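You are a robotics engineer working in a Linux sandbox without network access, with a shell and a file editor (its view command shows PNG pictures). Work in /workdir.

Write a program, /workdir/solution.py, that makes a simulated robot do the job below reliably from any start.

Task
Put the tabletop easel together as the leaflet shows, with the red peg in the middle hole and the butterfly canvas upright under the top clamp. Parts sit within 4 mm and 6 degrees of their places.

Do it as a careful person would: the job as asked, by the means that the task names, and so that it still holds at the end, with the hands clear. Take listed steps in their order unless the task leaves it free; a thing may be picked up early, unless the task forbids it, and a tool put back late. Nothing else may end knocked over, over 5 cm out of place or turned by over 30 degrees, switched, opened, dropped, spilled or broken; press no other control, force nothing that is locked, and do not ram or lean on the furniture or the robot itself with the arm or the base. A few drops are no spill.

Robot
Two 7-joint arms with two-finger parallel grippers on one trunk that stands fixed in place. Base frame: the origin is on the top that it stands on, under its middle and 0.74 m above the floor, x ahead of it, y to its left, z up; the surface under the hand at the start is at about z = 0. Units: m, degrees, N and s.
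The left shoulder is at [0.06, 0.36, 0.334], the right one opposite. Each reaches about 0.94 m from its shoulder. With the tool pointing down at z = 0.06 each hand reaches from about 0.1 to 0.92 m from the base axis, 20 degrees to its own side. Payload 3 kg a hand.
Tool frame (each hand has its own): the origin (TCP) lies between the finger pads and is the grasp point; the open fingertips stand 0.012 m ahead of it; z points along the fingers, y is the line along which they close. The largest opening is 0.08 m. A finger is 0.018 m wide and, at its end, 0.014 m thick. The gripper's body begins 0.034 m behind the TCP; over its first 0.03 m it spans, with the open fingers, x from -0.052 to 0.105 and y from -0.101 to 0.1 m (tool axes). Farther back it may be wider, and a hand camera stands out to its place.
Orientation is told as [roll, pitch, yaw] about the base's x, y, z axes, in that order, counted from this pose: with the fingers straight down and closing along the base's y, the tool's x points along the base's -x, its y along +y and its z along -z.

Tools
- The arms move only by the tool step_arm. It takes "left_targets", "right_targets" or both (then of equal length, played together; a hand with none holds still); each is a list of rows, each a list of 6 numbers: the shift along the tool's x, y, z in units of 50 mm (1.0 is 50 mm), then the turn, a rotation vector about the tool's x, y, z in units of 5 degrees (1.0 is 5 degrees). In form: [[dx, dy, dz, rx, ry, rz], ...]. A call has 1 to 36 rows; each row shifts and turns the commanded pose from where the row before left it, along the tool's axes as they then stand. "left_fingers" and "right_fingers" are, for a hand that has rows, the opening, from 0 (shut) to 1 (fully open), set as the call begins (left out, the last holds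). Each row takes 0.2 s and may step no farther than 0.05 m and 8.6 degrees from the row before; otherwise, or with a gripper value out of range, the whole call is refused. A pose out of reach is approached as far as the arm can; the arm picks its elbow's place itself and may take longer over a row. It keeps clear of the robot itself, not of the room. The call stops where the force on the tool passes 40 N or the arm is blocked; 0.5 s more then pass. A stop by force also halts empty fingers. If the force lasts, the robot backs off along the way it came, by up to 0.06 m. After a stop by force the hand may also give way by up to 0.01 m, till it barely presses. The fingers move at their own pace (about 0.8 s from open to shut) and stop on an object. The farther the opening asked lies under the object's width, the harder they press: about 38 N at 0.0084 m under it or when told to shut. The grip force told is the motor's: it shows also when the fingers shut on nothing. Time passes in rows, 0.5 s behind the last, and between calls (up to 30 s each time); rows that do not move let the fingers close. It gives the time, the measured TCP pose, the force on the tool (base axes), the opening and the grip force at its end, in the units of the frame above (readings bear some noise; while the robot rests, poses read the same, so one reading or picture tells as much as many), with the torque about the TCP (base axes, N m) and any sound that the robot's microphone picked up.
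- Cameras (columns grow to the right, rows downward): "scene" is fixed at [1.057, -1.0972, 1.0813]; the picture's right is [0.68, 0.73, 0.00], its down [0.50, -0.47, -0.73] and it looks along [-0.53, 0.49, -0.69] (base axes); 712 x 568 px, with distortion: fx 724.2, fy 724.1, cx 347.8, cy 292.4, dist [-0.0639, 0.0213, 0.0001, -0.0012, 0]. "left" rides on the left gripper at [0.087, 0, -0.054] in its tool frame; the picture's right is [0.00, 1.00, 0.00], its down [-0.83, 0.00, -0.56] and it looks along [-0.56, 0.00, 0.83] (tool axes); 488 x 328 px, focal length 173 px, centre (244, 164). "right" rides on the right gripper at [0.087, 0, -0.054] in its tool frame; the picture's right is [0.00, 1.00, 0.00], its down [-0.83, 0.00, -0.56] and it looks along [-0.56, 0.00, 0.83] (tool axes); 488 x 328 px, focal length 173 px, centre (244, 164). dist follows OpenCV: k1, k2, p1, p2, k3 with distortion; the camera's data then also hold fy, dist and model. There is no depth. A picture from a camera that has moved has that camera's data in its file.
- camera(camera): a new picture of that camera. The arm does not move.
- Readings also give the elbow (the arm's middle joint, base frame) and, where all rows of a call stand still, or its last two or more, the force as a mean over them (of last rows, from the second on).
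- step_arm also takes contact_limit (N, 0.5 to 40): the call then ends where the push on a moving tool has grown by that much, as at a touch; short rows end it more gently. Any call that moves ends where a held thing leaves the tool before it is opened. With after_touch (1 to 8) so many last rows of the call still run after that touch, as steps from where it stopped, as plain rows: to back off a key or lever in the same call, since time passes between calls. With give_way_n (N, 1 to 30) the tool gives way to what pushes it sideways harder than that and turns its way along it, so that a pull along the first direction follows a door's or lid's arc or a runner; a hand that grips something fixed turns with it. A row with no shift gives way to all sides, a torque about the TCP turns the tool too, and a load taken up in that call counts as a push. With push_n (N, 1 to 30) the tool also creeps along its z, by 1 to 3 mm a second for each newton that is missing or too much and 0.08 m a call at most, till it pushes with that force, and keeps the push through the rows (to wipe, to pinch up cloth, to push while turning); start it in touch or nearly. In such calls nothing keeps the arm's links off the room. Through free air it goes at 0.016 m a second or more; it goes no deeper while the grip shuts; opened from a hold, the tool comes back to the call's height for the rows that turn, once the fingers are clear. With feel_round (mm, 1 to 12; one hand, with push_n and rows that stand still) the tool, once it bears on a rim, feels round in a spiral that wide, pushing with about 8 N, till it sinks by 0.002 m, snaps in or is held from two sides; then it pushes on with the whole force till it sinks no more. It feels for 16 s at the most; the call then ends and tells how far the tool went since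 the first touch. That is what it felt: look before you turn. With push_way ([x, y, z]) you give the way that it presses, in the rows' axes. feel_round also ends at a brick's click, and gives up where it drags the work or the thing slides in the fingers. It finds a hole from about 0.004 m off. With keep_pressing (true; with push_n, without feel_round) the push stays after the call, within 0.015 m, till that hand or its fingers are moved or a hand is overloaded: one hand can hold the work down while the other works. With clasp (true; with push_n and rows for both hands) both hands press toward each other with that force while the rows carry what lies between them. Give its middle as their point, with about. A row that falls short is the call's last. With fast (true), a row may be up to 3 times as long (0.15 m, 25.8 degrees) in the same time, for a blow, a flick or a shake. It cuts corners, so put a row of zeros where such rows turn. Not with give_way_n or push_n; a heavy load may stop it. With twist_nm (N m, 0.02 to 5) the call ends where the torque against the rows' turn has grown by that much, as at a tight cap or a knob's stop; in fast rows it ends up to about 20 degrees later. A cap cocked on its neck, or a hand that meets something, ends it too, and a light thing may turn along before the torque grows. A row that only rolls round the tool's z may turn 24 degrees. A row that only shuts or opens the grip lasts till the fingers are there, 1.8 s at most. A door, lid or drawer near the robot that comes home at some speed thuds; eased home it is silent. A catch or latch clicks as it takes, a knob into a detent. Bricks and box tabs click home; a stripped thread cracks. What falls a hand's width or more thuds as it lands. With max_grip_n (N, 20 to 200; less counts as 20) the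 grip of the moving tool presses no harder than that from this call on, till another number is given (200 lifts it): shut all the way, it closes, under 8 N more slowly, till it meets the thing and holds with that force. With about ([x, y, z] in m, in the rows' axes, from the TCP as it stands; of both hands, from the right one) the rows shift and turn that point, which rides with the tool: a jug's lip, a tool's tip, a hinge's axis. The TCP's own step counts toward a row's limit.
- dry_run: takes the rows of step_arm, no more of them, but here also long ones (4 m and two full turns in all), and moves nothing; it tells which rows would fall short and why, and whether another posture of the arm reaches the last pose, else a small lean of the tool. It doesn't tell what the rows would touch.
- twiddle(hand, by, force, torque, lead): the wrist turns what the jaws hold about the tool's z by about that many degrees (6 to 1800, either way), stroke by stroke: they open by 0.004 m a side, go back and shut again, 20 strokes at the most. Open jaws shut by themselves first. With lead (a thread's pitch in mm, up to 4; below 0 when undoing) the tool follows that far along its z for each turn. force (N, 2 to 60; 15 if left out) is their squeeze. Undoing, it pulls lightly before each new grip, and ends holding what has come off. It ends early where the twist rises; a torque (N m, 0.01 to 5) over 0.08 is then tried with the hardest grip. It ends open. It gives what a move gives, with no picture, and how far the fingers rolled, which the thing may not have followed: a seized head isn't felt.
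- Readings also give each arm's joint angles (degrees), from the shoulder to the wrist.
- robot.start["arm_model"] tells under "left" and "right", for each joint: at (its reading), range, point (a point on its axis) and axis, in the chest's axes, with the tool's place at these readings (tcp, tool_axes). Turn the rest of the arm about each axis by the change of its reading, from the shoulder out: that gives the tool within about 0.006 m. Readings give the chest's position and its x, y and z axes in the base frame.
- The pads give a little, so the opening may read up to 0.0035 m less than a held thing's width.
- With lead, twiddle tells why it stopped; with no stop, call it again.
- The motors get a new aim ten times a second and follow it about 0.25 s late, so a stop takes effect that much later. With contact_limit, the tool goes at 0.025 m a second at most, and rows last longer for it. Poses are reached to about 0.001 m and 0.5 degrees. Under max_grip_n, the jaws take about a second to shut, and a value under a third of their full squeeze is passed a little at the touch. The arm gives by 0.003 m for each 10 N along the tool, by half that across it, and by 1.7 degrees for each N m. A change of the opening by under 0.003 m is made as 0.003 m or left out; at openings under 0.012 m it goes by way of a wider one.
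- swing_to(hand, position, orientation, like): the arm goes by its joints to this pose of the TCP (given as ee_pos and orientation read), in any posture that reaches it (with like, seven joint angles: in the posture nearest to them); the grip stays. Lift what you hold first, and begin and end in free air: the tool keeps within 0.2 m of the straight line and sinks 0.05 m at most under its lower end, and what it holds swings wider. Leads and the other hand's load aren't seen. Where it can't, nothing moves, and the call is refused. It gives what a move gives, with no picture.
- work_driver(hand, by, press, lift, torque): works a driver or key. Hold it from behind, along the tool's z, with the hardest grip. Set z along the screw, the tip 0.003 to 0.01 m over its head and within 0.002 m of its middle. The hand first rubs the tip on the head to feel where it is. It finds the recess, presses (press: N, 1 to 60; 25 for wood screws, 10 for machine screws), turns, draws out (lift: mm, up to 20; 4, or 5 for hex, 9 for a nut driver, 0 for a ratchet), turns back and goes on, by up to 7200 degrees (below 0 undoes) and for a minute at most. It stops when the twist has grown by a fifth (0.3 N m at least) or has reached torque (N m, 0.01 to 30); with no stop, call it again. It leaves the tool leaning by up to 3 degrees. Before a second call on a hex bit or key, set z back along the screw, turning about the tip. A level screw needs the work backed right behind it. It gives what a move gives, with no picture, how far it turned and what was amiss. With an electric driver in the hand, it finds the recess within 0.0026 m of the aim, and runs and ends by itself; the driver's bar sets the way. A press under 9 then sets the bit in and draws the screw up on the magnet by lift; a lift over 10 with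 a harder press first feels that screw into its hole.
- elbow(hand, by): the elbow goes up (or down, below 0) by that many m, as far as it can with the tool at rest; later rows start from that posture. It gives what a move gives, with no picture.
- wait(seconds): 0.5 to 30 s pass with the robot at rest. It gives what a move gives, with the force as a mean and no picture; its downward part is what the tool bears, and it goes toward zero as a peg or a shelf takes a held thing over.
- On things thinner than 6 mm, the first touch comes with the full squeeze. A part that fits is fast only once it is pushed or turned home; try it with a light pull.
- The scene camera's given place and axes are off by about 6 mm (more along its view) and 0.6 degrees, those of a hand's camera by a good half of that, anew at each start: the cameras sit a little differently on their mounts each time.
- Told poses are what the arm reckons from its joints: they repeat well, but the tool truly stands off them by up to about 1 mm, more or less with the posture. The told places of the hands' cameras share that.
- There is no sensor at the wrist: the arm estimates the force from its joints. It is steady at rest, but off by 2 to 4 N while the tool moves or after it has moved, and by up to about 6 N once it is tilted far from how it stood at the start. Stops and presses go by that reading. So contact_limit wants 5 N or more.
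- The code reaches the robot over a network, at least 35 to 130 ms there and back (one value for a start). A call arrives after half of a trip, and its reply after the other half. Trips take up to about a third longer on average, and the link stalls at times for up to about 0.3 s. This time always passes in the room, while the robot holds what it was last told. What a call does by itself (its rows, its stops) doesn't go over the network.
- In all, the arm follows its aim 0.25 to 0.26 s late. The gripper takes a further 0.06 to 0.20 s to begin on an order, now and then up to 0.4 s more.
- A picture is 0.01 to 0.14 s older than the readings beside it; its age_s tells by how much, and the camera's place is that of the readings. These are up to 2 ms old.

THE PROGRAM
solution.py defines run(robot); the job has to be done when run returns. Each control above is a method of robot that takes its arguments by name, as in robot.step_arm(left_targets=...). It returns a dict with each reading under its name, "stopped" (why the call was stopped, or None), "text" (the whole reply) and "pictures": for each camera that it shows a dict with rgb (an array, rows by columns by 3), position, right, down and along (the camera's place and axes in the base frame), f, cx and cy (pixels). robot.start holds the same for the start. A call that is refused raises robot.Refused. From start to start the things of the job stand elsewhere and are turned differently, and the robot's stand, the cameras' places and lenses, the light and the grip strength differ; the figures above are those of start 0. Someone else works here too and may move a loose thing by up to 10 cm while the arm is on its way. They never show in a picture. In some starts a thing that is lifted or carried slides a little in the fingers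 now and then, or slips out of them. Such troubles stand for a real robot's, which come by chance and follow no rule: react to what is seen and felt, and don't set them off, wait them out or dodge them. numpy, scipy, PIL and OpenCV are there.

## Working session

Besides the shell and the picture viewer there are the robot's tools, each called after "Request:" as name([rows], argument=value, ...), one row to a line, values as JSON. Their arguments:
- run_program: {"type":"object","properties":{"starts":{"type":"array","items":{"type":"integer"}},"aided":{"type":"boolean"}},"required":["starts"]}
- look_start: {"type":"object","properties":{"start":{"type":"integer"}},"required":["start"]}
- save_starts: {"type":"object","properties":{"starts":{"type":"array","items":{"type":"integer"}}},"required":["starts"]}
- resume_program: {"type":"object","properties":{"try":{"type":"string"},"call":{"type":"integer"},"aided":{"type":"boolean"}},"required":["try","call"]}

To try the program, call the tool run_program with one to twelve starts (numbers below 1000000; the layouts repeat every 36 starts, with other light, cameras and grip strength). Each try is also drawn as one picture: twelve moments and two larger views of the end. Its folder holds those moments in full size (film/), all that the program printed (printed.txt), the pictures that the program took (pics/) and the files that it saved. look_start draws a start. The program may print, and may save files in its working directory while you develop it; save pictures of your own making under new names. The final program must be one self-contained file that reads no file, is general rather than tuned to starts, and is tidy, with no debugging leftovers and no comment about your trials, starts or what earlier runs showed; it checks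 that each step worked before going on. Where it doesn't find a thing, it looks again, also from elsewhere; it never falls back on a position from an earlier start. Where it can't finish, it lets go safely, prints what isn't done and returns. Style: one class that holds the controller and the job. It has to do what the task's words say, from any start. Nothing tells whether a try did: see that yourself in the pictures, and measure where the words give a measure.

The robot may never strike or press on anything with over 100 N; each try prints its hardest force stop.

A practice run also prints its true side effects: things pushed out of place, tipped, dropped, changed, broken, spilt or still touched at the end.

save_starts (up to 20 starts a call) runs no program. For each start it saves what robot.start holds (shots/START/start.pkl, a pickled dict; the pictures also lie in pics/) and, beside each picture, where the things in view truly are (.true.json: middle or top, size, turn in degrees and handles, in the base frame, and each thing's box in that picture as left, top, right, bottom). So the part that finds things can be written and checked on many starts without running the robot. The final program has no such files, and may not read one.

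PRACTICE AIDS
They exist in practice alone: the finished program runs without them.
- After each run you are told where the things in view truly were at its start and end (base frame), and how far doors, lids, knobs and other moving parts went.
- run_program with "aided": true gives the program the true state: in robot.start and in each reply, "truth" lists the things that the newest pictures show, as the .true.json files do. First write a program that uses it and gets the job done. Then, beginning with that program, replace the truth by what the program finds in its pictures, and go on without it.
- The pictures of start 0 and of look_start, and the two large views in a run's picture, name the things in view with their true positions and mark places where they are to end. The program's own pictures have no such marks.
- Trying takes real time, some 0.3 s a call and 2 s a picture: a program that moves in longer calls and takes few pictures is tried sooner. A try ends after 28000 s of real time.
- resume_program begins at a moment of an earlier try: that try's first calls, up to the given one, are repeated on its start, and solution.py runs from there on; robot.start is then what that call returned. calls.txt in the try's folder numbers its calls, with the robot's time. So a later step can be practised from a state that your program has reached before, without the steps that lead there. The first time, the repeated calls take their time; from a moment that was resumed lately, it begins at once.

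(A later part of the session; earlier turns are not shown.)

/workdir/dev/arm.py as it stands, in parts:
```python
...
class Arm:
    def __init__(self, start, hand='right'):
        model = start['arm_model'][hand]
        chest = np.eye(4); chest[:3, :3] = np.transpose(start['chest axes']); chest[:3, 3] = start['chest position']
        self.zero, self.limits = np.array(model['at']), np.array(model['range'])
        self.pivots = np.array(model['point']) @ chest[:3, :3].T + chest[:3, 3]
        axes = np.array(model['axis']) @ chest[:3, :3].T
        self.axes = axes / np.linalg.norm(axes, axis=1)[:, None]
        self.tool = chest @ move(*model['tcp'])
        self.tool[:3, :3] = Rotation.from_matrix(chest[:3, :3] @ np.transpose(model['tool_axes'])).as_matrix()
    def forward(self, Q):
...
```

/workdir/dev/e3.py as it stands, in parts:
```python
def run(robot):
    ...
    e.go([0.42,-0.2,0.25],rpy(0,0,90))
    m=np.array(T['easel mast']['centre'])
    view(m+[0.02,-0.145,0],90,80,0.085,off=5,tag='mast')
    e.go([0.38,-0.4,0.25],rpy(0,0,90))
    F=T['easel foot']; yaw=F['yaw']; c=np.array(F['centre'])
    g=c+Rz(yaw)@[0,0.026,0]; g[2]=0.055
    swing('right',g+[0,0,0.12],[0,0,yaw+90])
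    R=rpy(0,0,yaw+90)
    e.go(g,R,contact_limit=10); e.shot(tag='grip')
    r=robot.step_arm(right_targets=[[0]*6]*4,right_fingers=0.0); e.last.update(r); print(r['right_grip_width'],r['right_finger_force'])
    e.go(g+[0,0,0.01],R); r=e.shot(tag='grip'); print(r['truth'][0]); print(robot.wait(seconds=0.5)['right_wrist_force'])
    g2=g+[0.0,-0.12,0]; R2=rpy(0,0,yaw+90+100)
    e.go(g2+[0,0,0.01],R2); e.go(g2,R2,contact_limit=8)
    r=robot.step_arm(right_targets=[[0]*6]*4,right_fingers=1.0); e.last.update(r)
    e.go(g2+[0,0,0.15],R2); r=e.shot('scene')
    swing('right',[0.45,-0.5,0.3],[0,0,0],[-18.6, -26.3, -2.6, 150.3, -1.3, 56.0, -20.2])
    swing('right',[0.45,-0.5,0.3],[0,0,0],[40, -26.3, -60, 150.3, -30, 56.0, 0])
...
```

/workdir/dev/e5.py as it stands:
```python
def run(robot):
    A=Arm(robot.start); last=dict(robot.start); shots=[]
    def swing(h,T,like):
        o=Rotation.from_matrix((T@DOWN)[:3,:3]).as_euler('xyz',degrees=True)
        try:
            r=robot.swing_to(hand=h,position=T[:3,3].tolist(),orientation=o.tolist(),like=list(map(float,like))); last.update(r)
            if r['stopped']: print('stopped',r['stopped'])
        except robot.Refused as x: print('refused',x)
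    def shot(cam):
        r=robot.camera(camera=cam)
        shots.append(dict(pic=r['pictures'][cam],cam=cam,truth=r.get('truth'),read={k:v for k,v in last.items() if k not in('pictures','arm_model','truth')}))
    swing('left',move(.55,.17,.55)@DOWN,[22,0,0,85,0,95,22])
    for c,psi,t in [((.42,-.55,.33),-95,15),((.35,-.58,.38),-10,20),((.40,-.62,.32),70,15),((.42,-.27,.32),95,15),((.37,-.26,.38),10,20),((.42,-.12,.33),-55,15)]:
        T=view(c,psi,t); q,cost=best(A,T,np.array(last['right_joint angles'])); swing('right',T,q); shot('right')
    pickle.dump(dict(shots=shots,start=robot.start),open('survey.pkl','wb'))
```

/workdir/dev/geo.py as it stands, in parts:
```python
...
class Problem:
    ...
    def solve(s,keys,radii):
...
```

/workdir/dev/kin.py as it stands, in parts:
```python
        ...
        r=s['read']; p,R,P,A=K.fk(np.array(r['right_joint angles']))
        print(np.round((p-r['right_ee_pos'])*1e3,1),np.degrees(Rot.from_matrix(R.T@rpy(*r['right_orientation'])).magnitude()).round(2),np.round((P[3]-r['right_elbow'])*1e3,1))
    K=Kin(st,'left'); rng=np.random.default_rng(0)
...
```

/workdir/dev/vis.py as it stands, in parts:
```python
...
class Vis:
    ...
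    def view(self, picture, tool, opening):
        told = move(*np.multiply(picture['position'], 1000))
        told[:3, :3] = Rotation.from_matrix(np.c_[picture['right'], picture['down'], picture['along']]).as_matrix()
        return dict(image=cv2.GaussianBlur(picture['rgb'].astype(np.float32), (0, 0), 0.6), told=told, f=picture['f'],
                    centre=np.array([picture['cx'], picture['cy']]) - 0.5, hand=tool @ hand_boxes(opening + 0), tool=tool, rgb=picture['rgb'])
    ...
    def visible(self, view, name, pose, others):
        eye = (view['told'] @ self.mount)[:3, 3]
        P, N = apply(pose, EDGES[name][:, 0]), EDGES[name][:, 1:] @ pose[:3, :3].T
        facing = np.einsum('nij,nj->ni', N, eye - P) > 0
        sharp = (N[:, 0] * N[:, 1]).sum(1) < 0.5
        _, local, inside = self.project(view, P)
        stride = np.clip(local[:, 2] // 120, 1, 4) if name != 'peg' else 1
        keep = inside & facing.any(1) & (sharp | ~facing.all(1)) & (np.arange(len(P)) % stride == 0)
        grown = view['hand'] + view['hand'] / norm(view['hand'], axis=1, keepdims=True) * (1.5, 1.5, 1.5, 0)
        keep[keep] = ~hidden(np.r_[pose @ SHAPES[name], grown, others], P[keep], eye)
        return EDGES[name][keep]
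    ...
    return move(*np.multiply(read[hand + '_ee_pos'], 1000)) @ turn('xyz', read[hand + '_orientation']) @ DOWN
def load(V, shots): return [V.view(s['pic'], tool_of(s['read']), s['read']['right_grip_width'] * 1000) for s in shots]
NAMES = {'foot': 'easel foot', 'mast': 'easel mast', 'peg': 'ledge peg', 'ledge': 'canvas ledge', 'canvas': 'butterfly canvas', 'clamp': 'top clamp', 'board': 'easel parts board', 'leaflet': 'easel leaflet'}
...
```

View /workdir/v/m.png

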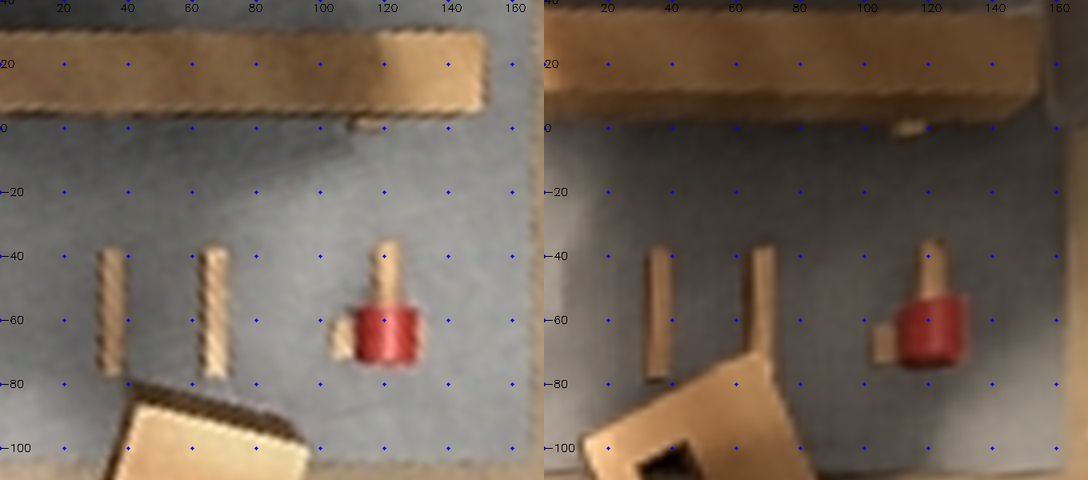

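```bash
cd /workdir && cat > dev/easel.py <<'EOF'
"""Puts the tabletop easel together with the right arm, guided by its hand camera.

Lengths are in mm and angles in degrees. A pose is a 4x4 matrix, and a box is the 4x4 matrix
that maps the cube [-1, 1]^3 onto it. In a part's frame x is its width, -y its front and z up.
"""
import itertools

import cv2
import numpy as np
from numpy.linalg import inv, norm
from scipy.spatial.transform import Rotation


def move(x=0.0, y=0.0, z=0.0):
    pose = np.eye(4)
    pose[:3, 3] = x, y, z
    return pose


def turn(axes, degrees):
    pose = np.eye(4)
    pose[:3, :3] = Rotation.from_euler(axes, degrees, degrees=True).as_matrix()
    return pose


def twist(six):
    """The pose for a shift and a rotation vector."""
    pose = move(*six[:3])
    pose[:3, :3] = Rotation.from_rotvec(six[3:], degrees=True).as_matrix()
    return pose


def untwist(pose):
    return np.r_[pose[:3, 3], Rotation.from_matrix(pose[:3, :3]).as_rotvec(degrees=True)]


def apply(pose, points):
    return np.asarray(points) @ pose[:3, :3].T + pose[:3, 3]


def blocks(*spans):
    """Boxes from spans (x0, x1, y0, y1, z0, z1)."""
    return np.array([move(*np.add(s[::2], s[1::2]) / 2) @ np.diag([*np.abs(np.subtract(s[1::2], s[::2])) / 2, 1])
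                     for s in spans]).reshape(-1, 4, 4)


def collar(half, front, back, low, high):
    """Four boxes round the hole that takes the mast."""
    x, y = 12.4, 8.4
    return blocks((-half, -x, front, back, low, high), (x, half, front, back, low, high),
                  (-x, x, front, -y, low, high), (-x, x, y, back, low, high))


X, Y, Z = np.eye(3)
DOWN = turn('y', 180)
LENS = np.array([87, 0, -54])
STEPS = ('foot', 'mast', 'peg', 'ledge', 'canvas', 'clamp')
SOCKET, SOCKET_DEPTH = move(0, 28.5, 66.2) @ turn('x', -12), 40
MAST, HOLES = 290, (62, 88, 115)
SHAPES = {
    'foot': np.r_[blocks((-87, -63, -95, 95, 0, 18.3), (63, 87, -95, 95, 0, 18.3), (-63, 63, -85.6, -61.3, 0, 16.5),
                         (-63, 63, -11.6, 56.4, 0, 16.5)), SOCKET @ collar(28, -20, 20, -56, 0)],
    'mast': blocks((-12, 12, -8, 8, 0, MAST - 3.5), (-9.5, 9.5, -5.5, 5.5, MAST - 3.5, MAST)),
    'peg': blocks((-6, 6, -18, 0, -6, 6), (-2.5, 2.5, 0, 20, -2.5, 2.5)),
    'ledge': np.r_[collar(24, -36, 19, 0, 18), blocks((-75, -24, -36, -3.8, 0, 18), (24, 75, -36, -3.8, 0, 18),
                                                      (-75, 75, -36, -29.6, 18, 25))],
    'canvas': blocks((-65, 65, -8.5, 8.5, 0, 130)),
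    'clamp': np.r_[collar(26, -36, 19, 0, 18), blocks((-26, 26, -36, -29.6, -7, 0))],
    'board': blocks((-170, 170, -105, 105, 0, 6)),
    'leaflet': move(0, -96, 0) @ turn('x', -19.5) @ blocks((-210, 210, 0, 3, 0, 281)),
}
MIDDLES = {'foot': (0, 0, 10), 'mast': (0, 0, 145), 'peg': (0, -5, 0), 'ledge': (0, -15, 9), 'canvas': (0, 0, 65),
           'clamp': (0, -8.5, 9), 'board': (0, 0, 3), 'leaflet': (0, -96, 0)}
# The rests, rails and cradle on the parts board.
FIXTURES = blocks((-118, -108, -2, 32, 6, 13), (108, 118, -2, 32, 6, 13), (15, 105, 62, 98, 6, 20),
                  (32, 39, -78, -37, 6, 14), (64, 71, -78, -37, 6, 14), (104, 136, -72, -59, 6, 9))
# The table, the trunk, the right arm's base, the parked left hand and the furniture beyond the table.
ROOM = blocks((-500, 1200, -1500, 700, -50, 0), (-70, 70, -130, 130, 0, 900), (-60, 150, -450, -270, 0, 200),
              (400, 680, 50, 450, 520, 900), (440, 1000, 100, 700, 0, 200))
HAND = blocks((-20, 20, -102, 102, -50, -36), (-32, 32, -102, 102, -104, -50), (-52, -28, -16, 16, -85, -47))
WRIST = np.r_[blocks((-44, 44, -44, 44, -210, -104), (-35, 35, -95, -44, -160, -110), (28, 85, -10, 10, -100, -70)),
              move(93, 0, -68.5) @ turn('y', -34) @ blocks((-12, 12, -14, 14, -17, 17))]
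# Each part's host, and its place on the host.
PLACES = {'mast': ('foot', SOCKET @ move(z=-SOCKET_DEPTH)), 'peg': ('mast', move(0, -8, HOLES[1])),
          'ledge': ('mast', move(z=HOLES[1] + 8.5)), 'canvas': ('ledge', move(0, -17.5, 18)),
          'clamp': ('mast', move(z=HOLES[1] + 8.5 + 18 + 130))}
# How each thing lies at first, and a mix of red, green and blue in which its top stands out.
RESTS = {'foot': move(), 'board': move(), 'leaflet': move(), 'mast': move(145, 0, 21) @ turn('zy', (-90, -90)),
         'peg': move(z=14.5), 'ledge': move(z=6), 'clamp': move(z=12), 'canvas': move(z=6)}
TINTS = {'peg': (0.6, -0.9, 0.3), 'board': (-1, 0, 1), 'canvas': (0, 0, 1), 'leaflet': (-0.5, 0, 1)}
WOOD = (1, 0, -1)
TABLE_TOP = (100, 560, -900, 80)
# Camera places for the survey, each with the hand's heading and pitch.
OUTLOOKS = (((420, -550, 330), -95, 15), ((350, -580, 380), -10, 20), ((400, -620, 320), 70, 15),
            ((420, -270, 320), 95, 15), ((370, -260, 380), 10, 20), ((420, -120, 330), -55, 15))
SEEDS = np.array([[a, -10, 0, 120, b, 60, c] for a in (-40, 30) for b in (-70, 0, 70) for c in (-150, -45, 60)], float)
# How far a fit may stray from its guess: three shifts and three turns.
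FLAT, LEVEL, LOOSE = (10, 10, 0.5, 0.3, 0.3, 8), (10, 10, 2, 2, 2, 8), (10, 10, 4, 8, 8, 10)
PINCHED = (4, 1.5, 4, 0.7, 6, 0.7)
HOVER = 60


class Easel:
    """The arm's controller, its sight and the job."""

    def __init__(self, robot):
        self.robot = robot
        self.edges = {name: self.outline(name) for name in SHAPES}
        self.mount = np.eye(4)
        self.poses, self.built = {}, []
        self.held = self.in_hand = self.held_width = None
        self.load_arm(robot.start)
        self.read(robot.start)

    # ---- The arm's model

    def load_arm(self, start):
        model = start['arm_model']['right']
        chest = move(*np.multiply(start['chest position'], 1000))
        chest[:3, :3] = np.transpose(start['chest axes'])
        self.zero, self.limits = np.array(model['at']), np.array(model['range'])
        self.pivots = apply(chest, np.multiply(model['point'], 1000))
        self.axes = np.array(model['axis']) @ chest[:3, :3].T
        self.axes /= norm(self.axes, axis=1, keepdims=True)
        self.flange = chest @ move(*np.multiply(model['tcp'], 1000))
        self.flange[:3, :3] = Rotation.from_matrix(chest[:3, :3] @ np.transpose(model['tool_axes'])).as_matrix()

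    def forward(self, postures):
        """Tool poses, joint places and joint axes for rows of joint angles."""
        count = len(postures)
        spins = Rotation.from_rotvec(((postures - self.zero)[..., None] * self.axes).reshape(-1, 3), degrees=True)
        spins = spins.as_matrix().reshape(count, 7, 3, 3)
        link = np.tile(np.eye(4), (count, 1, 1))
        points, axes = np.empty((2, count, 7, 3))
        for i in range(7):
            points[:, i], axes[:, i] = link[:, :3, :3] @ self.pivots[i] + link[:, :3, 3], link[:, :3, :3] @ self.axes[i]
            link[:, :3, :3] = link[:, :3, :3] @ spins[:, i]
            link[:, :3, 3] = points[:, i] - link[:, :3, :3] @ self.pivots[i]
        return link @ self.flange, points, axes

    def strain(self, postures):
        """How awkward postures are, and the slope of that."""
        low = np.maximum(35 - (postures - self.limits[:, 0]), 0)
        high = np.maximum(35 - (self.limits[:, 1] - postures), 0)
        weights = np.array([0.3, 0, 1, 0, 0.4, 0, 0]) / 90 ** 2
        return (((low ** 2 + high ** 2) / 400 + weights * postures ** 2).sum(1),
                2 * ((high - low) / 400 + weights * postures))

    def inverse(self, pose, postures, steps=40):
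        """Easy postures that reach the pose, each found from one of those given, and which of them do reach it."""
        for step in range(steps):
            tools, points, axes = self.forward(postures)
            twists = Rotation.from_matrix(pose[:3, :3] @ tools[:, :3, :3].transpose(0, 2, 1)).as_rotvec()
            error = np.c_[(pose[:3, 3] - tools[:, :3, 3]) / 250, twists]
            jacobian = np.concatenate([np.cross(axes, tools[:, None, :3, 3] - points) / 250, axes], axis=2)
            solver = jacobian @ inv(jacobian.transpose(0, 2, 1) @ jacobian + 0.005 * np.eye(6))
            ease = -np.clip(3 * self.strain(postures)[1], -0.1, 0.1) * (step < steps - 6)
            change = ease + (solver @ (error - (ease[:, None] @ jacobian)[:, 0])[..., None])[..., 0]
            change *= np.minimum(1, 0.4 / (np.abs(change).max(1, keepdims=True) + 1e-9))
            postures = np.clip(postures + np.degrees(change), self.limits[:, 0] + 4, self.limits[:, 1] - 4)
        return postures, np.abs(error).max(1) < 0.003

    # ---- Clearance

    @staticmethod
    def gaps(boxes, others):
        """For each box a lower bound of its distance from the others, by separating axes."""
        a, b = boxes.reshape(-1, 4, 4), others
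        faces = b[:, :3, :3] / norm(b[:, :3, :3], axis=1, keepdims=True)
        apart = (np.abs(np.einsum('ijk,jkl->ijl', a[:, None, :3, 3] - b[:, :3, 3], faces)) - norm(b[:, :3, :3], axis=1)
                 - np.abs(a[:, None, :3, :3].transpose(0, 1, 3, 2) @ faces).sum(2)).max(2)
        i, j = np.nonzero(apart < 30)
        u, v = a[i, :3, :3].transpose(0, 2, 1), b[j, :3, :3].transpose(0, 2, 1)
        axes = np.concatenate([u, v, np.cross(u[:, :, None], v[:, None]).reshape(-1, 9, 3) + 1e-9], axis=1)
        axes /= norm(axes, axis=2, keepdims=True)
        spread = np.abs(axes @ np.concatenate([u, v], axis=1).transpose(0, 2, 1)).sum(2)
        apart[i, j] = (np.abs(axes @ (a[i, :3, 3] - b[j, :3, 3])[..., None])[..., 0] - spread).max(1)
        return apart.min(1).reshape(boxes.shape[:-2])

    @staticmethod
    def fingers(inner, outer):
        """The room that the fingers take between two openings."""
        return blocks(*[(-x, x, side * inner / 2, side * (outer / 2 + thick), low, high) for side in (-1, 1)
                        for x, thick, low, high in ((9, 14, -8, 12), (10, 20, -22, -8), (11, 26, -36, -22))])

    def obstacles(self, without=None):
        boxes = [ROOM] + [pose @ SHAPES[name] for name, pose in self.poses.items() if name not in (without, self.held)]
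        if 'board' in self.poses:
            boxes.append(self.poses['board'] @ FIXTURES)
        return np.concatenate(boxes)

    def arm_gaps(self, postures, obstacles):
        """The clearance of forearm and wrist, taken as a row of balls."""
        points = self.forward(postures)[1]
        centres = np.stack([points[:, 3] + share * (points[:, 4] - points[:, 3]) for share in np.linspace(0, 1, 6)]
                           + [points[:, 6]], axis=1)
        balls = np.tile(np.eye(4), (*centres.shape[:2], 1, 1))
        balls[..., :3, 3] = centres
        behind = points[:, 3, 0] + 130
        return np.minimum((self.gaps(balls, obstacles) - (70, 65, 65, 75, 85, 85, 55)).min(1), behind)

    def posture(self, poses, obstacles, seeds=SEEDS):
        """The cost of following the poses in turn, and the best posture to begin in."""
        first = postures = seeds
        cost = np.zeros(len(seeds))
        for index, pose in enumerate(poses):
            before = postures
            postures, reached = self.inverse(pose, before, 20 if index else 40)
            if index:
                reached &= np.abs(postures - before).max(1) < 70
            else:
                first = postures
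            cost += np.where(reached, self.strain(postures)[0], np.inf) / len(poses)
            cost += np.where(self.arm_gaps(postures, obstacles) > 5, 0, np.inf)
            if np.isinf(cost).all():
                break
        cost += 0.1 * (((first - self.joints) / 90) ** 2).sum(1)
        return cost.min(), first[cost.argmin()]

    # ---- Motion

    def read(self, reply):
        self.tool = move(*np.multiply(reply['right_ee_pos'], 1000)) @ turn('xyz', reply['right_orientation']) @ DOWN
        self.joints = np.array(reply['right_joint angles'])
        self.opening = reply['right_grip_width'] * 1000

    def command(self, control, **arguments):
        """Runs a control, and tells whether it was stopped."""
        reply = control(**arguments)
        self.read(reply)
        if self.held and self.opening < self.held_width - 5:
            name, self.held = self.held, None
            self.poses.pop(name)
            raise RuntimeError(f'the {name} slipped out of the fingers')
        return bool(reply['stopped'])

    def swing(self, hand, pose, posture):
        angles = Rotation.from_matrix((pose @ DOWN)[:3, :3]).as_euler('xyz', degrees=True)
        if self.command(self.robot.swing_to, hand=hand, position=(pose[:3, 3] / 1000).tolist(),
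                        orientation=angles.tolist(), like=[float(angle) for angle in posture]):
            raise RuntimeError(f'the {hand} arm was stopped on its way')

    def slide(self, goal, step=20.0, touch=None):
        """Moves the tool straight to the goal, so many mm a row, and tells whether it was stopped."""
        way = untwist(inv(self.tool) @ goal)
        count = int(max(norm(way[:3]) / step, norm(way[3:]) / 6)) + 1
        rows = [np.r_[way[:3] @ twist(way * k / count)[:3, :3] / 50, way[3:] / 5] / count for k in range(count)]
        guard = {'contact_limit': touch} if touch else {}
        return any(self.command(self.robot.step_arm, right_targets=np.array(rows[k:k + 36]).tolist(), **guard)
                   for k in range(0, count, 36))

    def settle(self, goal, point):
        """Moves to the goal, and corrects till a point that rides with the tool is where it should be."""
        for _ in range(4):
            if self.slide(goal, 10, touch=8):
                raise RuntimeError('the hand met something')
            if norm(apply(self.tool, point) - apply(goal, point)) < 0.5:
                return

    def jaws(self, opening):
        self.command(self.robot.step_arm, right_targets=[[0] * 6], right_fingers=min(opening / 80, 1.0))

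    def path_gaps(self, postures, obstacles):
        """The clearance of arm, hand and load in each posture."""
        body = [HAND, WRIST, self.fingers(self.opening, self.opening)]
        if self.held:
            body.append(self.in_hand @ SHAPES[self.held])
        tools = self.forward(postures)[0]
        return np.minimum(self.gaps(tools[:, None] @ np.concatenate(body), obstacles).min(1),
                          self.arm_gaps(postures, obstacles) + 20)

    def travel(self, pose, posture=None):
        """Swings the arm through free air to the pose, by way of raised postures where the straight way is not clear."""
        obstacles = self.obstacles()
        if posture is None:
            cost, posture = self.posture([pose], obstacles)
            if np.isinf(cost):
                raise RuntimeError('a pose is out of reach')
        ends = np.array([self.joints, posture])
        at_ends = self.path_gaps(ends, obstacles)
        random = np.random.default_rng(0)
        best = (-np.inf, None)
        for trial in range(60):
            route = [ends[0], ends[1]]
            if trial:
                for share in ((0.5,), (0, 1), (0.3,), (0.7,))[trial % 4]:
                    between = ends[:1] + share * (ends[1] - ends[0])
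                    shift = random.uniform((-40, -120, 30), (120, 120, 230)) * min(1, 0.4 + trial / 20)
                    route.insert(-1, self.inverse(move(*shift) @ self.forward(between)[0][0], between, 20)[0][0])
            postures = np.concatenate([np.linspace(a, b, int(np.abs(b - a).max() / 3) + 2) for a, b in zip(route, route[1:])])
            wanted = np.minimum(45, (at_ends - 3 + np.abs(postures[:, None] - ends).max(2)).min(1))
            spare = (self.path_gaps(postures, obstacles) - wanted * (1 if trial < 30 else 0.5)).min()
            best = max(best, (spare, route), key=lambda option: option[0])
            if spare >= 0:
                break
        else:
            raise RuntimeError('no clear way was found')
        for a, b in zip(route, route[1:]):
            for stop in np.linspace(a, b, int(np.abs(b - a).max() / 50) + 2)[1:]:
                self.swing('right', pose if np.allclose(stop, posture) else self.forward(stop[None])[0][0], stop)

    # ---- Sight

    @staticmethod
    def outline(name):
        """Points along a thing's outer edges, each with the normals of the two faces that meet there."""
        def spoke(k):
            return np.array([np.cos(k * np.pi / 12), 0, np.sin(k * np.pi / 12)])

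        def rim(radius, y, z, face, sense=1):
            return [(radius * spoke(k) + (0, y, z), face * Y, sense * spoke(k)) for k in range(24)]

        if name == 'peg':
            sides = [((8.5 if y < 0 else 3.65) * spoke(k) + y * Y, spoke(k - 0.5), spoke(k + 0.5))
                     for k in range(24) for y in np.arange(-16.5, 16, 1.5)]
            return np.array(rim(8.5, -18, 0, -1) + rim(8.5, 0, 0, 1) + rim(2, 20, 0, 1)[::3] + sides)
        found, unit = [], inv(SHAPES[name])
        for box, axis, s, t in itertools.product(SHAPES[name], range(3), (-1, 1), (-1, 1)):
            u, v, w = box[:3, axis], s * box[:3, (axis + 1) % 3], t * box[:3, (axis + 2) % 3]
            count = int(norm(u)) + 1
            points = box[:3, 3] + v + w + np.outer((2 * np.arange(count) + 1) / count - 1, u)
            v, w = v / norm(v), w / norm(w)
            for side in (v - w, w - v, v + w):
                local = (points + 0.2 * side) @ unit[:, :3, :3].transpose(0, 2, 1) + unit[:, None, :3, 3]
                points = points[~(np.abs(local) <= 1).all(2).any(0)]
            found += [(point, v, w) for point in points]
        if name == 'mast':
            for z, side in itertools.product(HOLES, (-1, 1)):
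                found += rim(4, 8 * side, z, side, -1)
        return np.array(found)

    @staticmethod
    def hidden(boxes, points, eye):
        unit = inv(boxes)
        spin, length = unit[:, :3, :3].transpose(0, 2, 1), norm(eye - points, axis=1)
        start, way = points @ spin + unit[:, None, :3, 3], (eye - points) / length[:, None] @ spin + 1e-12
        enter, leave = ((-np.sign(way) - start) / way).max(2), ((np.sign(way) - start) / way).min(2)
        return (np.minimum(leave, length) - np.maximum(enter, 0) > 0.4).any(0)

    def look(self):
        picture = self.robot.camera(camera='right')['pictures']['right']
        camera = move(*np.multiply(picture['position'], 1000))
        camera[:3, :3] = Rotation.from_matrix(np.c_[picture['right'], picture['down'], picture['along']]).as_matrix()
        hand = np.r_[HAND, self.fingers(self.opening - 2, self.opening + 4)]
        return {'image': cv2.GaussianBlur(picture['rgb'].astype(np.float32), (0, 0), 0.6), 'camera': camera,
                'f': picture['f'], 'centre': np.array([picture['cx'], picture['cy']]) - 0.5,
                'hand': self.tool @ move(1.5, 0, 1.5) @ hand}

    def project(self, view, points):
        """Pixels, places in the camera's frame, and which points are in the picture."""
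        local = apply(inv(view['camera'] @ self.mount), points)
        pixels = local[:, :2] / np.maximum(local[:, 2:], 1) * view['f'] + view['centre']
        return pixels, local, (local[:, 2] > 20) & (np.abs(pixels - view['centre']) < view['centre'] - 4).all(1)

    @staticmethod
    def colours(view, pixels):
        return cv2.remap(view['image'], pixels.astype(np.float32), None, cv2.INTER_LINEAR, borderMode=cv2.BORDER_REPLICATE)

    def visible(self, view, name, pose, boxes):
        edges, eye = self.edges[name], (view['camera'] @ self.mount)[:3, 3]
        points, normals = apply(pose, edges[:, 0]), edges[:, 1:] @ pose[:3, :3].T
        facing = np.einsum('nij,nj->ni', normals, eye - points) > 0
        sharp = (normals[:, 0] * normals[:, 1]).sum(1) < 0.5
        _, local, inside = self.project(view, points)
        stride = 1 if name == 'peg' else np.clip(local[:, 2] // 120, 1, 3)
        keep = inside & facing.any(1) & (sharp | ~facing.all(1)) & (np.arange(len(points)) % stride == 0)
        keep[keep] = ~self.hidden(np.r_[boxes, view['hand']], points[keep], eye)
        return edges[keep]

    def match(self, view, pose, edges, reach):
        """For each edge point the nearest clear edge in the picture: its pixel, its normal and a weight."""
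        points = apply(pose, edges[:, 0])
        pixels = self.project(view, points)[0]
        along = self.project(view, points + np.cross(edges[:, 1], edges[:, 2]) @ pose[:3, :3].T)[0] - pixels
        along /= norm(along, axis=1, keepdims=True) + 1e-9
        across, steps = along[:, ::-1] * (1, -1), np.arange(-reach - 1, reach + 1.1, 0.5)
        line = pixels[:, None] + steps[:, None] * across[:, None]
        profile = sum(self.colours(view, line + k * along[:, None]) for k in (-1, 0, 1)) / 3
        slope = 200 * norm(profile[:, 2:] - profile[:, :-2], axis=2) / (profile[:, 1:-1].mean(2) + 60)
        left, middle, right, steps = slope[:, :-2], slope[:, 1:-1], slope[:, 2:], steps[2:-2]
        merit = ((middle >= left) & (middle > right)) * np.minimum(middle, 25) * np.exp(-1.4 * (steps / reach) ** 2)
        pick = np.arange(len(points)), merit.argmax(1)
        shift = steps[pick[1]] + 0.25 * (left - right)[pick] / np.minimum((left - 2 * middle + right)[pick], -1e-6)
        weight = np.clip((middle[pick] - 4) / 12, 0, 1) * (merit[pick] > 0)
        return pixels + (shift * (weight > 0))[:, None] * across, across, weight

    def fit(self, views, groups, reaches=(6, 4, 2.5, 1.5), calibrate=False):
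        """Fits things to the edges in the pictures, and with calibrate also the camera's seat on the hand.

        A group moves as one: it is a dict of guessed poses, a frame, and its slack in that frame.
        Returns the poses and, for each, the share of its visible edges that the pictures bear out.
        """
        poses = {name: pose for group in groups for name, pose in group[0].items()}
        slack = np.concatenate([group[2] for group in groups] + [(4, 4, 8, 1, 1, 1) if calibrate else [1e-4] * 6])
        state, mount = np.zeros(len(slack)), self.mount
        for reach in reaches:
            boxes = np.concatenate([pose @ SHAPES[name] for name, pose in {**self.poses, **poses}.items()
                                    if name != 'board' or name in poses])
            pairs = []
            for k, (members, frame, _) in enumerate(groups):
                for name, view in itertools.product(members, views):
                    edges = self.visible(view, name, poses[name], boxes)
                    if len(edges):
                        pairs.append((slice(6 * k, 6 * k + 6), frame, name, view, edges[:, 0],
                                      *self.match(view, poses[name], edges, reach)))
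            for _ in range(3):
                matrix, vector = np.diag(slack ** -2.0), -state / slack ** 2
                support = {name: np.array([0.0, 10.0]) for name in poses}
                for own, frame, name, view, points, found, across, weight in pairs:
                    pixels, local, _ = self.project(view, apply(poses[name], points))
                    error = ((found - pixels) * across).sum(1)
                    pull = np.c_[across, -(across * local[:, :2]).sum(1) / local[:, 2]] * view['f'] / local[:, 2:]
                    to_frame = inv(frame) @ view['camera'] @ self.mount
                    push, lever = pull @ to_frame[:3, :3].T, apply(to_frame, local) - state[own][:3]
                    jacobian = np.zeros((len(points), len(state)))
                    jacobian[:, own] = np.c_[push, np.radians(np.cross(lever, push))]
                    jacobian[:, -6:] = -np.c_[pull, np.radians(np.cross(local, pull))]
                    trust = weight / (1 + (4 * error / reach) ** 2)
                    matrix += jacobian.T @ (trust[:, None] * jacobian)
                    vector += jacobian.T @ (trust * error)
                    support[name] += weight @ np.exp(-0.5 * (error / 0.6) ** 2), len(points)
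                state += np.linalg.solve(matrix, vector)
                if calibrate:
                    self.mount = mount @ twist(state[-6:])
                for k, (members, frame, _) in enumerate(groups):
                    for name, pose in members.items():
                        poses[name] = frame @ twist(state[6 * k:6 * k + 6]) @ inv(frame) @ pose
        return poses, {name: borne / count for name, (borne, count) in support.items()}

    @staticmethod
    def lying(name, pose):
        """The group for a thing that lies on the table."""
        slack = FLAT if name in ('foot', 'board', 'leaflet') else LEVEL if name in ('mast', 'canvas') else LOOSE
        return {name: pose}, move(*apply(pose, MIDDLES[name])), slack

    def sweep(self, views, name, rest, area, count, cell=2.5):
        """The places and headings in the area where the outline of a thing's top fits the pictures best."""
        points, normals = apply(rest, self.edges[name][:, 0]), self.edges[name][:, 1:] @ rest[:3, :3].T
        rim = (normals[:, :, 2].min(1) < 0.01) & (normals[:, :, 2].max(1) > 0.01)
        rim &= points[:, 2] < 1 if name == 'leaflet' else ~self.hidden(rest @ SHAPES[name], points, 1e4 * Z)
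        pick = np.flatnonzero(rim)[::rim.sum() // 90 + 1]
        points, outward = points[pick], normals[pick].sum(1)[:, :2]
        outward /= norm(outward, axis=1, keepdims=True)
        levels, pad = np.round(points[:, 2] / 4) * 4, int(norm(points[:, :2], axis=1).max() / cell) + 2
        xs, ys = (np.arange(area[i] - pad * cell, area[i + 1] + pad * cell, cell) for i in (0, 2))
        slopes = {}
        for level in np.unique(levels):
            grid = np.stack(np.meshgrid(xs, ys, [level], indexing='ij'), -1).reshape(-1, 3)
            total = seen = 0
            for view in views:
                pixels, local, inside = self.project(view, grid)
                tint = self.colours(view, pixels.reshape(len(xs), -1, 2)) @ np.float32(TINTS.get(name, WOOD))
                slope = np.array(np.gradient(cv2.GaussianBlur(tint, (0, 0), 0.8)))
                weight = (inside & (pixels[:, 1] < 280)) * (300 / np.maximum(norm(local, axis=1), 100)) ** 4
                total = total + weight.reshape(tint.shape) * slope / (norm(slope, axis=0) + 6)
                seen = seen + weight.reshape(tint.shape)
            slopes[level] = [cv2.GaussianBlur(np.float32(part / (seen + 0.05)), (0, 0), 0.8) for part in total]
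        rows, columns, found = len(xs) - 2 * pad, len(ys) - 2 * pad, []
        for yaw in np.arange(0, 360, np.clip(200 / pad, 2.5, 15)):
            spin, score = turn('z', yaw)[:2, :2].T, np.zeros((rows, columns), np.float32)
            cells = np.round(points[:, :2] @ spin / cell).astype(int) + pad
            for (i, j), normal, level in zip(cells, np.float32(outward @ spin), levels):
                for share, slope in zip(normal, slopes[level]):
                    score -= share * slope[i:i + rows, j:j + columns]
            for _ in range(2):
                i, j = np.unravel_index(score.argmax(), score.shape)
                found.append((score[i, j], xs[i + pad], ys[j + pad], yaw))
                score[max(i - 6, 0):i + 7, max(j - 6, 0):j + 7] = -1e3
        best = []
        for _, x, y, yaw in sorted(found, reverse=True):
            if all(np.hypot(x - u, y - v) > 12 or abs((yaw - w + 180) % 360 - 180) > 25 for u, v, w in best):
                best.append((x, y, yaw))
                if len(best) == count:
                    break
        return [move(x, y) @ turn('z', yaw) @ rest for x, y, yaw in best]

    def marks(self, views, name, pose):
        """From 0 to 1, how well the colours fit: the mast's dark holes, the peg's red head, the canvas's painted front."""
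        if name not in ('mast', 'peg', 'canvas'):
            return 1.0
        shares = []
        for view in views:
            eye = apply(inv(pose), (view['camera'] @ self.mount)[:3, 3])
            if name == 'mast':
                points = np.array([(0, 8 * np.sign(eye[1]), z + beside) for beside in (0, 12) for z in HOLES])
            elif name == 'peg':
                points = np.array([(0, y, 0) for y in (-12, -9, -6)])
            else:
                points = np.array([(x, -8.5, z) for x in (-50, -25, 25, 50) for z in (25, 115)])
            pixels, _, inside = self.project(view, apply(pose, points))
            if inside.all() and (name != 'canvas' or eye[1] < -0.2 * norm(eye)):
                red, green, blue = self.colours(view, pixels[None])[0].T
                shares.append(np.mean(red[:3] < 0.7 * red[3:] if name == 'mast' else
                                      red + blue > 2.5 * green if name == 'peg' else green > red))
        return max(shares, default=0.0)

    def search(self, views, name, area):
        """Finds a thing on the table, and tells whether it did."""
        self.poses.pop(name, None)
        options = []
        for guess in self.sweep(views, name, RESTS[name], area, 6):
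            for start in [guess, guess @ turn('z', 180)][:1 + (name == 'canvas')]:
                poses, support = self.fit(views, [self.lying(name, start)], (4, 3, 2, 1.5))
                options.append((support[name] * (0.6 + 0.4 * self.marks(views, name, poses[name])), poses[name]))
        support, pose = max(options, key=lambda option: option[0])
        if support > 0.4:
            self.poses[name] = pose
        return support > 0.4

    @staticmethod
    def outlook(place, heading, pitch):
        return move(*place) @ turn('yz', (pitch, heading)) @ DOWN @ move(*-LENS)

    def survey(self):
        """Looks over the table from six sides, finds everything and measures how the camera sits."""
        views = []
        for outlook in OUTLOOKS:
            self.travel(self.outlook(*outlook))
            views.append(self.look())
        groups = [self.lying(name, self.sweep(views, name, RESTS[name], TABLE_TOP, 1)[0]) for name in ('board', 'foot')]
        self.poses = self.fit(views, groups, (8, 6, 4, 3, 2, 1.5), calibrate=True)[0]
        self.poses['leaflet'] = self.sweep(views, 'leaflet', RESTS['leaflet'], (-150, 250, -950, -500), 1)[0]
        for name in ('canvas', 'mast', 'ledge', 'clamp', 'peg'):
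            self.search(views, name, TABLE_TOP)
        groups = [self.lying(name, pose) for name, pose in self.poses.items() if name != 'leaflet']
        self.poses.update(self.fit(views, groups, (2, 1.5), calibrate=True)[0])
        if apply(inv(self.poses['board']), self.poses['canvas'][:3, 3])[1] < 0:
            self.poses['board'] = self.poses['board'] @ turn('z', 180)

    # ---- Planning

    @staticmethod
    def grips(name):
        """Ways to hold a part: a cost, the tool's pose in the part's frame, and the width held."""
        def grip(point, into, ahead, tilt):
            pose = move(*point)
            pose[:3, :3] = np.c_[ahead, np.cross(into, ahead), into]
            return pose @ turn('y', tilt)

        if name == 'foot':
            return [(abs(tilt - 10) / 60, SOCKET @ grip((0, 0, -12), -Z, ahead, tilt), 56 if ahead[1] else 40)
                    for ahead in (X, -X, Y, -Y) for tilt in (-30, -12, 0, 12, 30, 45)]
        if name == 'mast':
            return [(abs(tilt - 52) / 10 + abs(z - 276) / 20, grip(z * Z + 2 * up, -up, -Z, tilt), 24 if up[1] else 16)
                    for up in (X, -X, Y, -Y) for z in (276, 280, 262) for tilt in (52, 45, 35)]
        if name == 'peg':
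            return [(abs(tilt + 20) / 5 + height - 8, grip((0, -18, height), -Z, -Y, tilt), 17)
                    for tilt in (-25, -20, -15) for height in (8, 9)]
        if name == 'ledge':
            return [(abs(tilt - 45) / 10 + abs(x - 62) / 10 + (z - 17) / 3, grip((side * x, -19.9, z), -Z, -side * X, tilt), 32.2)
                    for side in (-1, 1) for x in (56, 62, 68, 74) for tilt in (45, 38, 30) for z in (17, 20)]
        if name == 'canvas':
            return [(abs(tilt - 42) / 10, grip((side * 54, 0, 122), -Z, -side * X, tilt), 17)
                    for side in (-1, 1) for tilt in (50, 42, 34, 25)]
        return [(abs(tilt - 32) / 15 + (z - 17) / 3, grip((0, -8.5, z) - back * ahead, -Z, ahead, tilt), 52 if ahead[1] else 55)
                for ahead in (X, -X, Y, -Y) for tilt in (42, 32, 20, 8) for back in (4, 12) for z in (17, 20)]

    def goals(self, name):
        """Where a part is to go: a cost and a pose for each way round that will do."""
        if name == 'foot':
            return [(0, move(self.poses['board'][0, 3] + 40, STATION[0]) @ turn('z', STATION[1]))]
        host, place = PLACES[name]
        goal = self.poses[host] @ place
        if name == 'mast':
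            return [(0, goal), (5, goal @ turn('z', 180))]
        if name == 'peg':
            return [(abs(roll) / 60, goal @ turn('y', roll)) for roll in (-40, 40, -55, 55)]
        return [(0, goal)]

    def approach(self, name, goal, grip):
        """A part's poses on its way home: in sight of its host, at the entry, and in place."""
        ahead = grip[:3, 0] * (1, 1, 0) / norm(grip[:2, 0])
        if name == 'foot':
            offsets = (0, 0, 20), (0, 0, 10)
        elif name == 'mast':
            offsets = 45 * np.sign(grip[:3, 0]) * np.round(np.abs(ahead)) + (0, 0, SOCKET_DEPTH + 30), (0, 0, SOCKET_DEPTH + 4)
        elif name == 'peg':
            offsets = (0, -42, -12), (0, -23, 0)
        elif name == 'canvas':
            offsets = (0, -45, 25), (0, -1, 12)
        else:
            rise = MAST - PLACES[name][1][2, 3]
            offsets = (0, -40, rise + 25), (0, 0, rise + 4)
        return [goal @ move(*offset) for offset in offsets] + [goal]

    def tightness(self, tools, boxes, obstacles):
        """A cost that grows as the hand comes near things; the fingertips may come nearer than the rest."""
        gaps = self.gaps(np.array(tools)[:, None] @ np.r_[boxes, HAND, WRIST], obstacles).min(0)
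        tips, rest = gaps[:len(boxes)].min(), gaps[len(boxes):].min()
        return np.inf if tips < 0.5 or rest < 2 else 1 / tips + 6 / rest

    def plan_placing(self, name, grip, width):
        """The cheapest way to put a part in place with this grip: the cost, which goal, and the posture to begin in."""
        obstacles = self.obstacles(name)
        best = (np.inf, None, None)
        for index, (cost, goal) in enumerate(self.goals(name)):
            tools = [pose @ grip for pose in self.approach(name, goal, grip)]
            tools.append(tools[-1] @ move(z=-HOVER))
            between = tools[1] @ twist(untwist(inv(tools[1]) @ tools[2]) / 2)
            cost += self.tightness(tools + [between], self.fingers(width, width + 14), obstacles)
            if cost < best[0]:
                strain, posture = self.posture(tools, obstacles)
                best = min(best, (cost + strain, index, posture), key=lambda option: option[0])
        return best

    def plan_grasp(self, name):
        """The best grip for taking a part and putting it in place: the grip, its width, the opening and a posture."""
        obstacles, options = self.obstacles(name), []
        for (cost, grip, width), spare in itertools.product(self.grips(name), (22, 12)):
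            tools = [move(z=rise) @ self.poses[name] @ grip for rise in (HOVER, 40, 20, 8, 0)]
            cost += self.tightness(tools, self.fingers(width, width + spare), obstacles) + 10 / spare
            options.append((cost, grip, width, width + spare, [tools[0], tools[-1]]))
        best = (np.inf,)
        for cost, grip, width, opening, tools in sorted(options, key=lambda option: option[0]):
            if cost + 1 >= best[0]:
                break
            strain, posture = self.posture(tools, obstacles)
            if cost + strain < best[0]:
                cost += strain + self.plan_placing(name, grip, width)[0]
                best = min(best, (cost, grip, width, opening, posture), key=lambda option: option[0])
        if np.isinf(best[0]):
            raise RuntimeError(f'the {name} lies where it cannot be gripped')
        self.last_cost = best[0]
        return best[1:]
STATION = [-700, 180]
EOF
cat > dev/off.py <<'EOF'
import sys,pickle,time,json; sys.path.insert(0,'/workdir/dev')
import easel
from easel import *
np.set_printoptions(suppress=True,linewidth=200,precision=1)
NAMES = {'foot': 'easel foot', 'mast': 'easel mast', 'peg': 'ledge peg', 'ledge': 'canvas ledge', 'canvas': 'butterfly canvas', 'clamp': 'top clamp', 'board': 'easel parts board', 'leaflet': 'easel leaflet'}
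MID = {'foot': (0, 0, 35), 'mast': (0, 0, 145), 'peg': (0, 1, 0), 'ledge': (0, -8.5, 12.5), 'canvas': (0, 0, 65), 'clamp': (0, -8.5, 5.5), 'board': (0, 0, 10), 'leaflet': (0, 0, 133)}
def err(name, pose, truth):
    t = [x for x in truth if x['name'] == NAMES[name]]
    if not t: return np.full(4, np.nan)
    yaw = np.degrees(np.arctan2(pose[1, 0], pose[0, 0]))
    return np.r_[apply(pose, np.array(MID[name])) - np.multiply(t[0]['centre'], 1000), (yaw - t[0]['yaw'] + 180) % 360 - 180]
class Fake:
    def __init__(s,start,shots=()): s.start=start; s.shots=list(shots)
    def camera(s,camera):
        x=s.shots.pop(0); s.E.read(x['read']); return dict(pictures={'right':x['pic']})
def surveyed(path):
    D=pickle.load(open(path,'rb')); R=Fake(D['start'],D['shots']); E=Easel(R); R.E=E
    E.travel=lambda *a,**k:None
    look=E.look
    E.survey(); del E.travel
    return E,sum([x['truth'] or [] for x in D['shots']],[])
if __name__=='__main__':
    out={}
    for s in range(36,48):
        t=time.time(); E,truth=surveyed(f'runs/007_start{s}/survey.pkl')
        print(s,round(time.time()-t,1),*[f'{n[:3]}{err(n,T,truth).round()}' for n,T in E.poses.items()])
        out[s]=E.poses
    pickle.dump(out,open('dev/poses.pkl','wb'))
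EOF
python3 dev/off.py
```

```text
36 5.0 boa[-1.  0.  0.  0.] foo[-3. -0. -1. -0.] lea[-5. -6.  0.  0.] can[-0.  0.  1.  0.] mas[-1.  1.  2. -0.] led[-1.  0.  1. -0.] cla[-1. -1.  1. -1.] peg[-2. -0.  0. -0.]
37 4.8 boa[-1.  1. -0.  0.] foo[-0.  1.  0.  0.] lea[nan nan nan nan] can[-3.  1. -1.  0.] mas[-1.  1.  1. -0.] led[-1.  1.  0.  0.] cla[-2.  1.  1.  0.] peg[-2.  1.  1.  1.]
38 4.8 boa[-1.  2.  0.  0.] foo[-1.  2. -0. -0.] lea[-2. -4.  0.  0.] can[-2.  2.  0.  1.] mas[-2.  1. -0.  0.] led[-1.  1.  2.  0.] cla[-1.  1.  3. -0.] peg[-1.  2. -1. -0.]
39 4.8 boa[-0.  1.  0.  0.] foo[ 0.  0. -0. -0.] lea[  7. 142.  -0.   0.] can[-1.  2.  0.  0.] mas[-0.  1.  1. -0.] led[1. 1. 1. 0.] cla[ 1.  1.  3. -1.] peg[-0.  1.  1.  1.]
40 4.9 boa[-1.  1.  1.  0.] foo[-0.  1. -0.  0.] lea[nan nan nan nan] can[-2.  1.  0.  0.] mas[-1.  1.  1. -0.] led[-0.  2.  1.  0.] cla[-1.  0.  2. -0.] peg[-1.  2. -1.  2.]
41 4.8 boa[-2. -1. -0.  0.] foo[-2.  1.  1. -0.] lea[nan nan nan nan] can[-2.  1.  1.  1.] mas[-2.  1.  1. -0.] led[-2.  1.  1.  0.] cla[-2.  1.  2.  0.] peg[-2. -0.  3. -2.]
42 4.9 boa[ 2. -0. -0.  0.] foo[ 1. -0. -0. -0.] lea[-1. -2.  0.  2.] can[ 0.  1. -1.  1.] mas[ 1.  0. -1.  0.] led[ 1. -0.  1. -0.] cla[ 1.  1.  1. -0.] peg[ 1.  0.  2. -1.]
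43 5.3 boa[-0.  1. -0. -0.] foo[-1. -1. -0.  0.] lea[-5. -2.  0. -0.] can[-1.  1.  1. -0.] mas[-1. -0.  1. -0.] led[-1. -1.  1.  0.] cla[-0. -0.  3.  0.] peg[-0.  0. -2. -1.]
44 4.9 boa[ 0.  1. -0.  0.] foo[ 1. -1.  0. -0.] lea[nan nan nan nan] can[-0.  1.  1.  1.] mas[ 0. -1.  1.  0.] led[ 1. -0.  1.  0.] cla[ 1. -0.  1.  0.] peg[ 0.  0.  2. -1.]
45 5.0 boa[-2. -0.  1.  0.] foo[-2. -1. -1. -0.] lea[-6.  1.  0.  2.] can[-3. -0.  1.  0.] mas[-2. -0.  1.  0.] led[-1. -1.  2.  0.] cla[-1. -1.  3.  0.] peg[-2. -1.  2.  1.]
46 4.8 boa[-0.  2.  0. -0.] foo[-2.  1. -0. -0.] lea[-5.  4.  0. -0.] can[-1.  2.  0.  0.] mas[-1.  2.  0. -0.] led[-1.  1.  2. -0.] cla[-1.  1.  2. -0.] peg[-1.  0.  3. -0.]
47 4.7 boa[ 1.  0.  0. -0.] foo[ 0. -1. -1. -0.] lea[nan nan nan nan] can[-0.  0. -0.  0.] mas[ 1. -1.  2. -0.] led[ 2. -1.  2. -0.] cla[ 2. -1.  2.  0.] peg[ 1. -0.  1.  0.]
```

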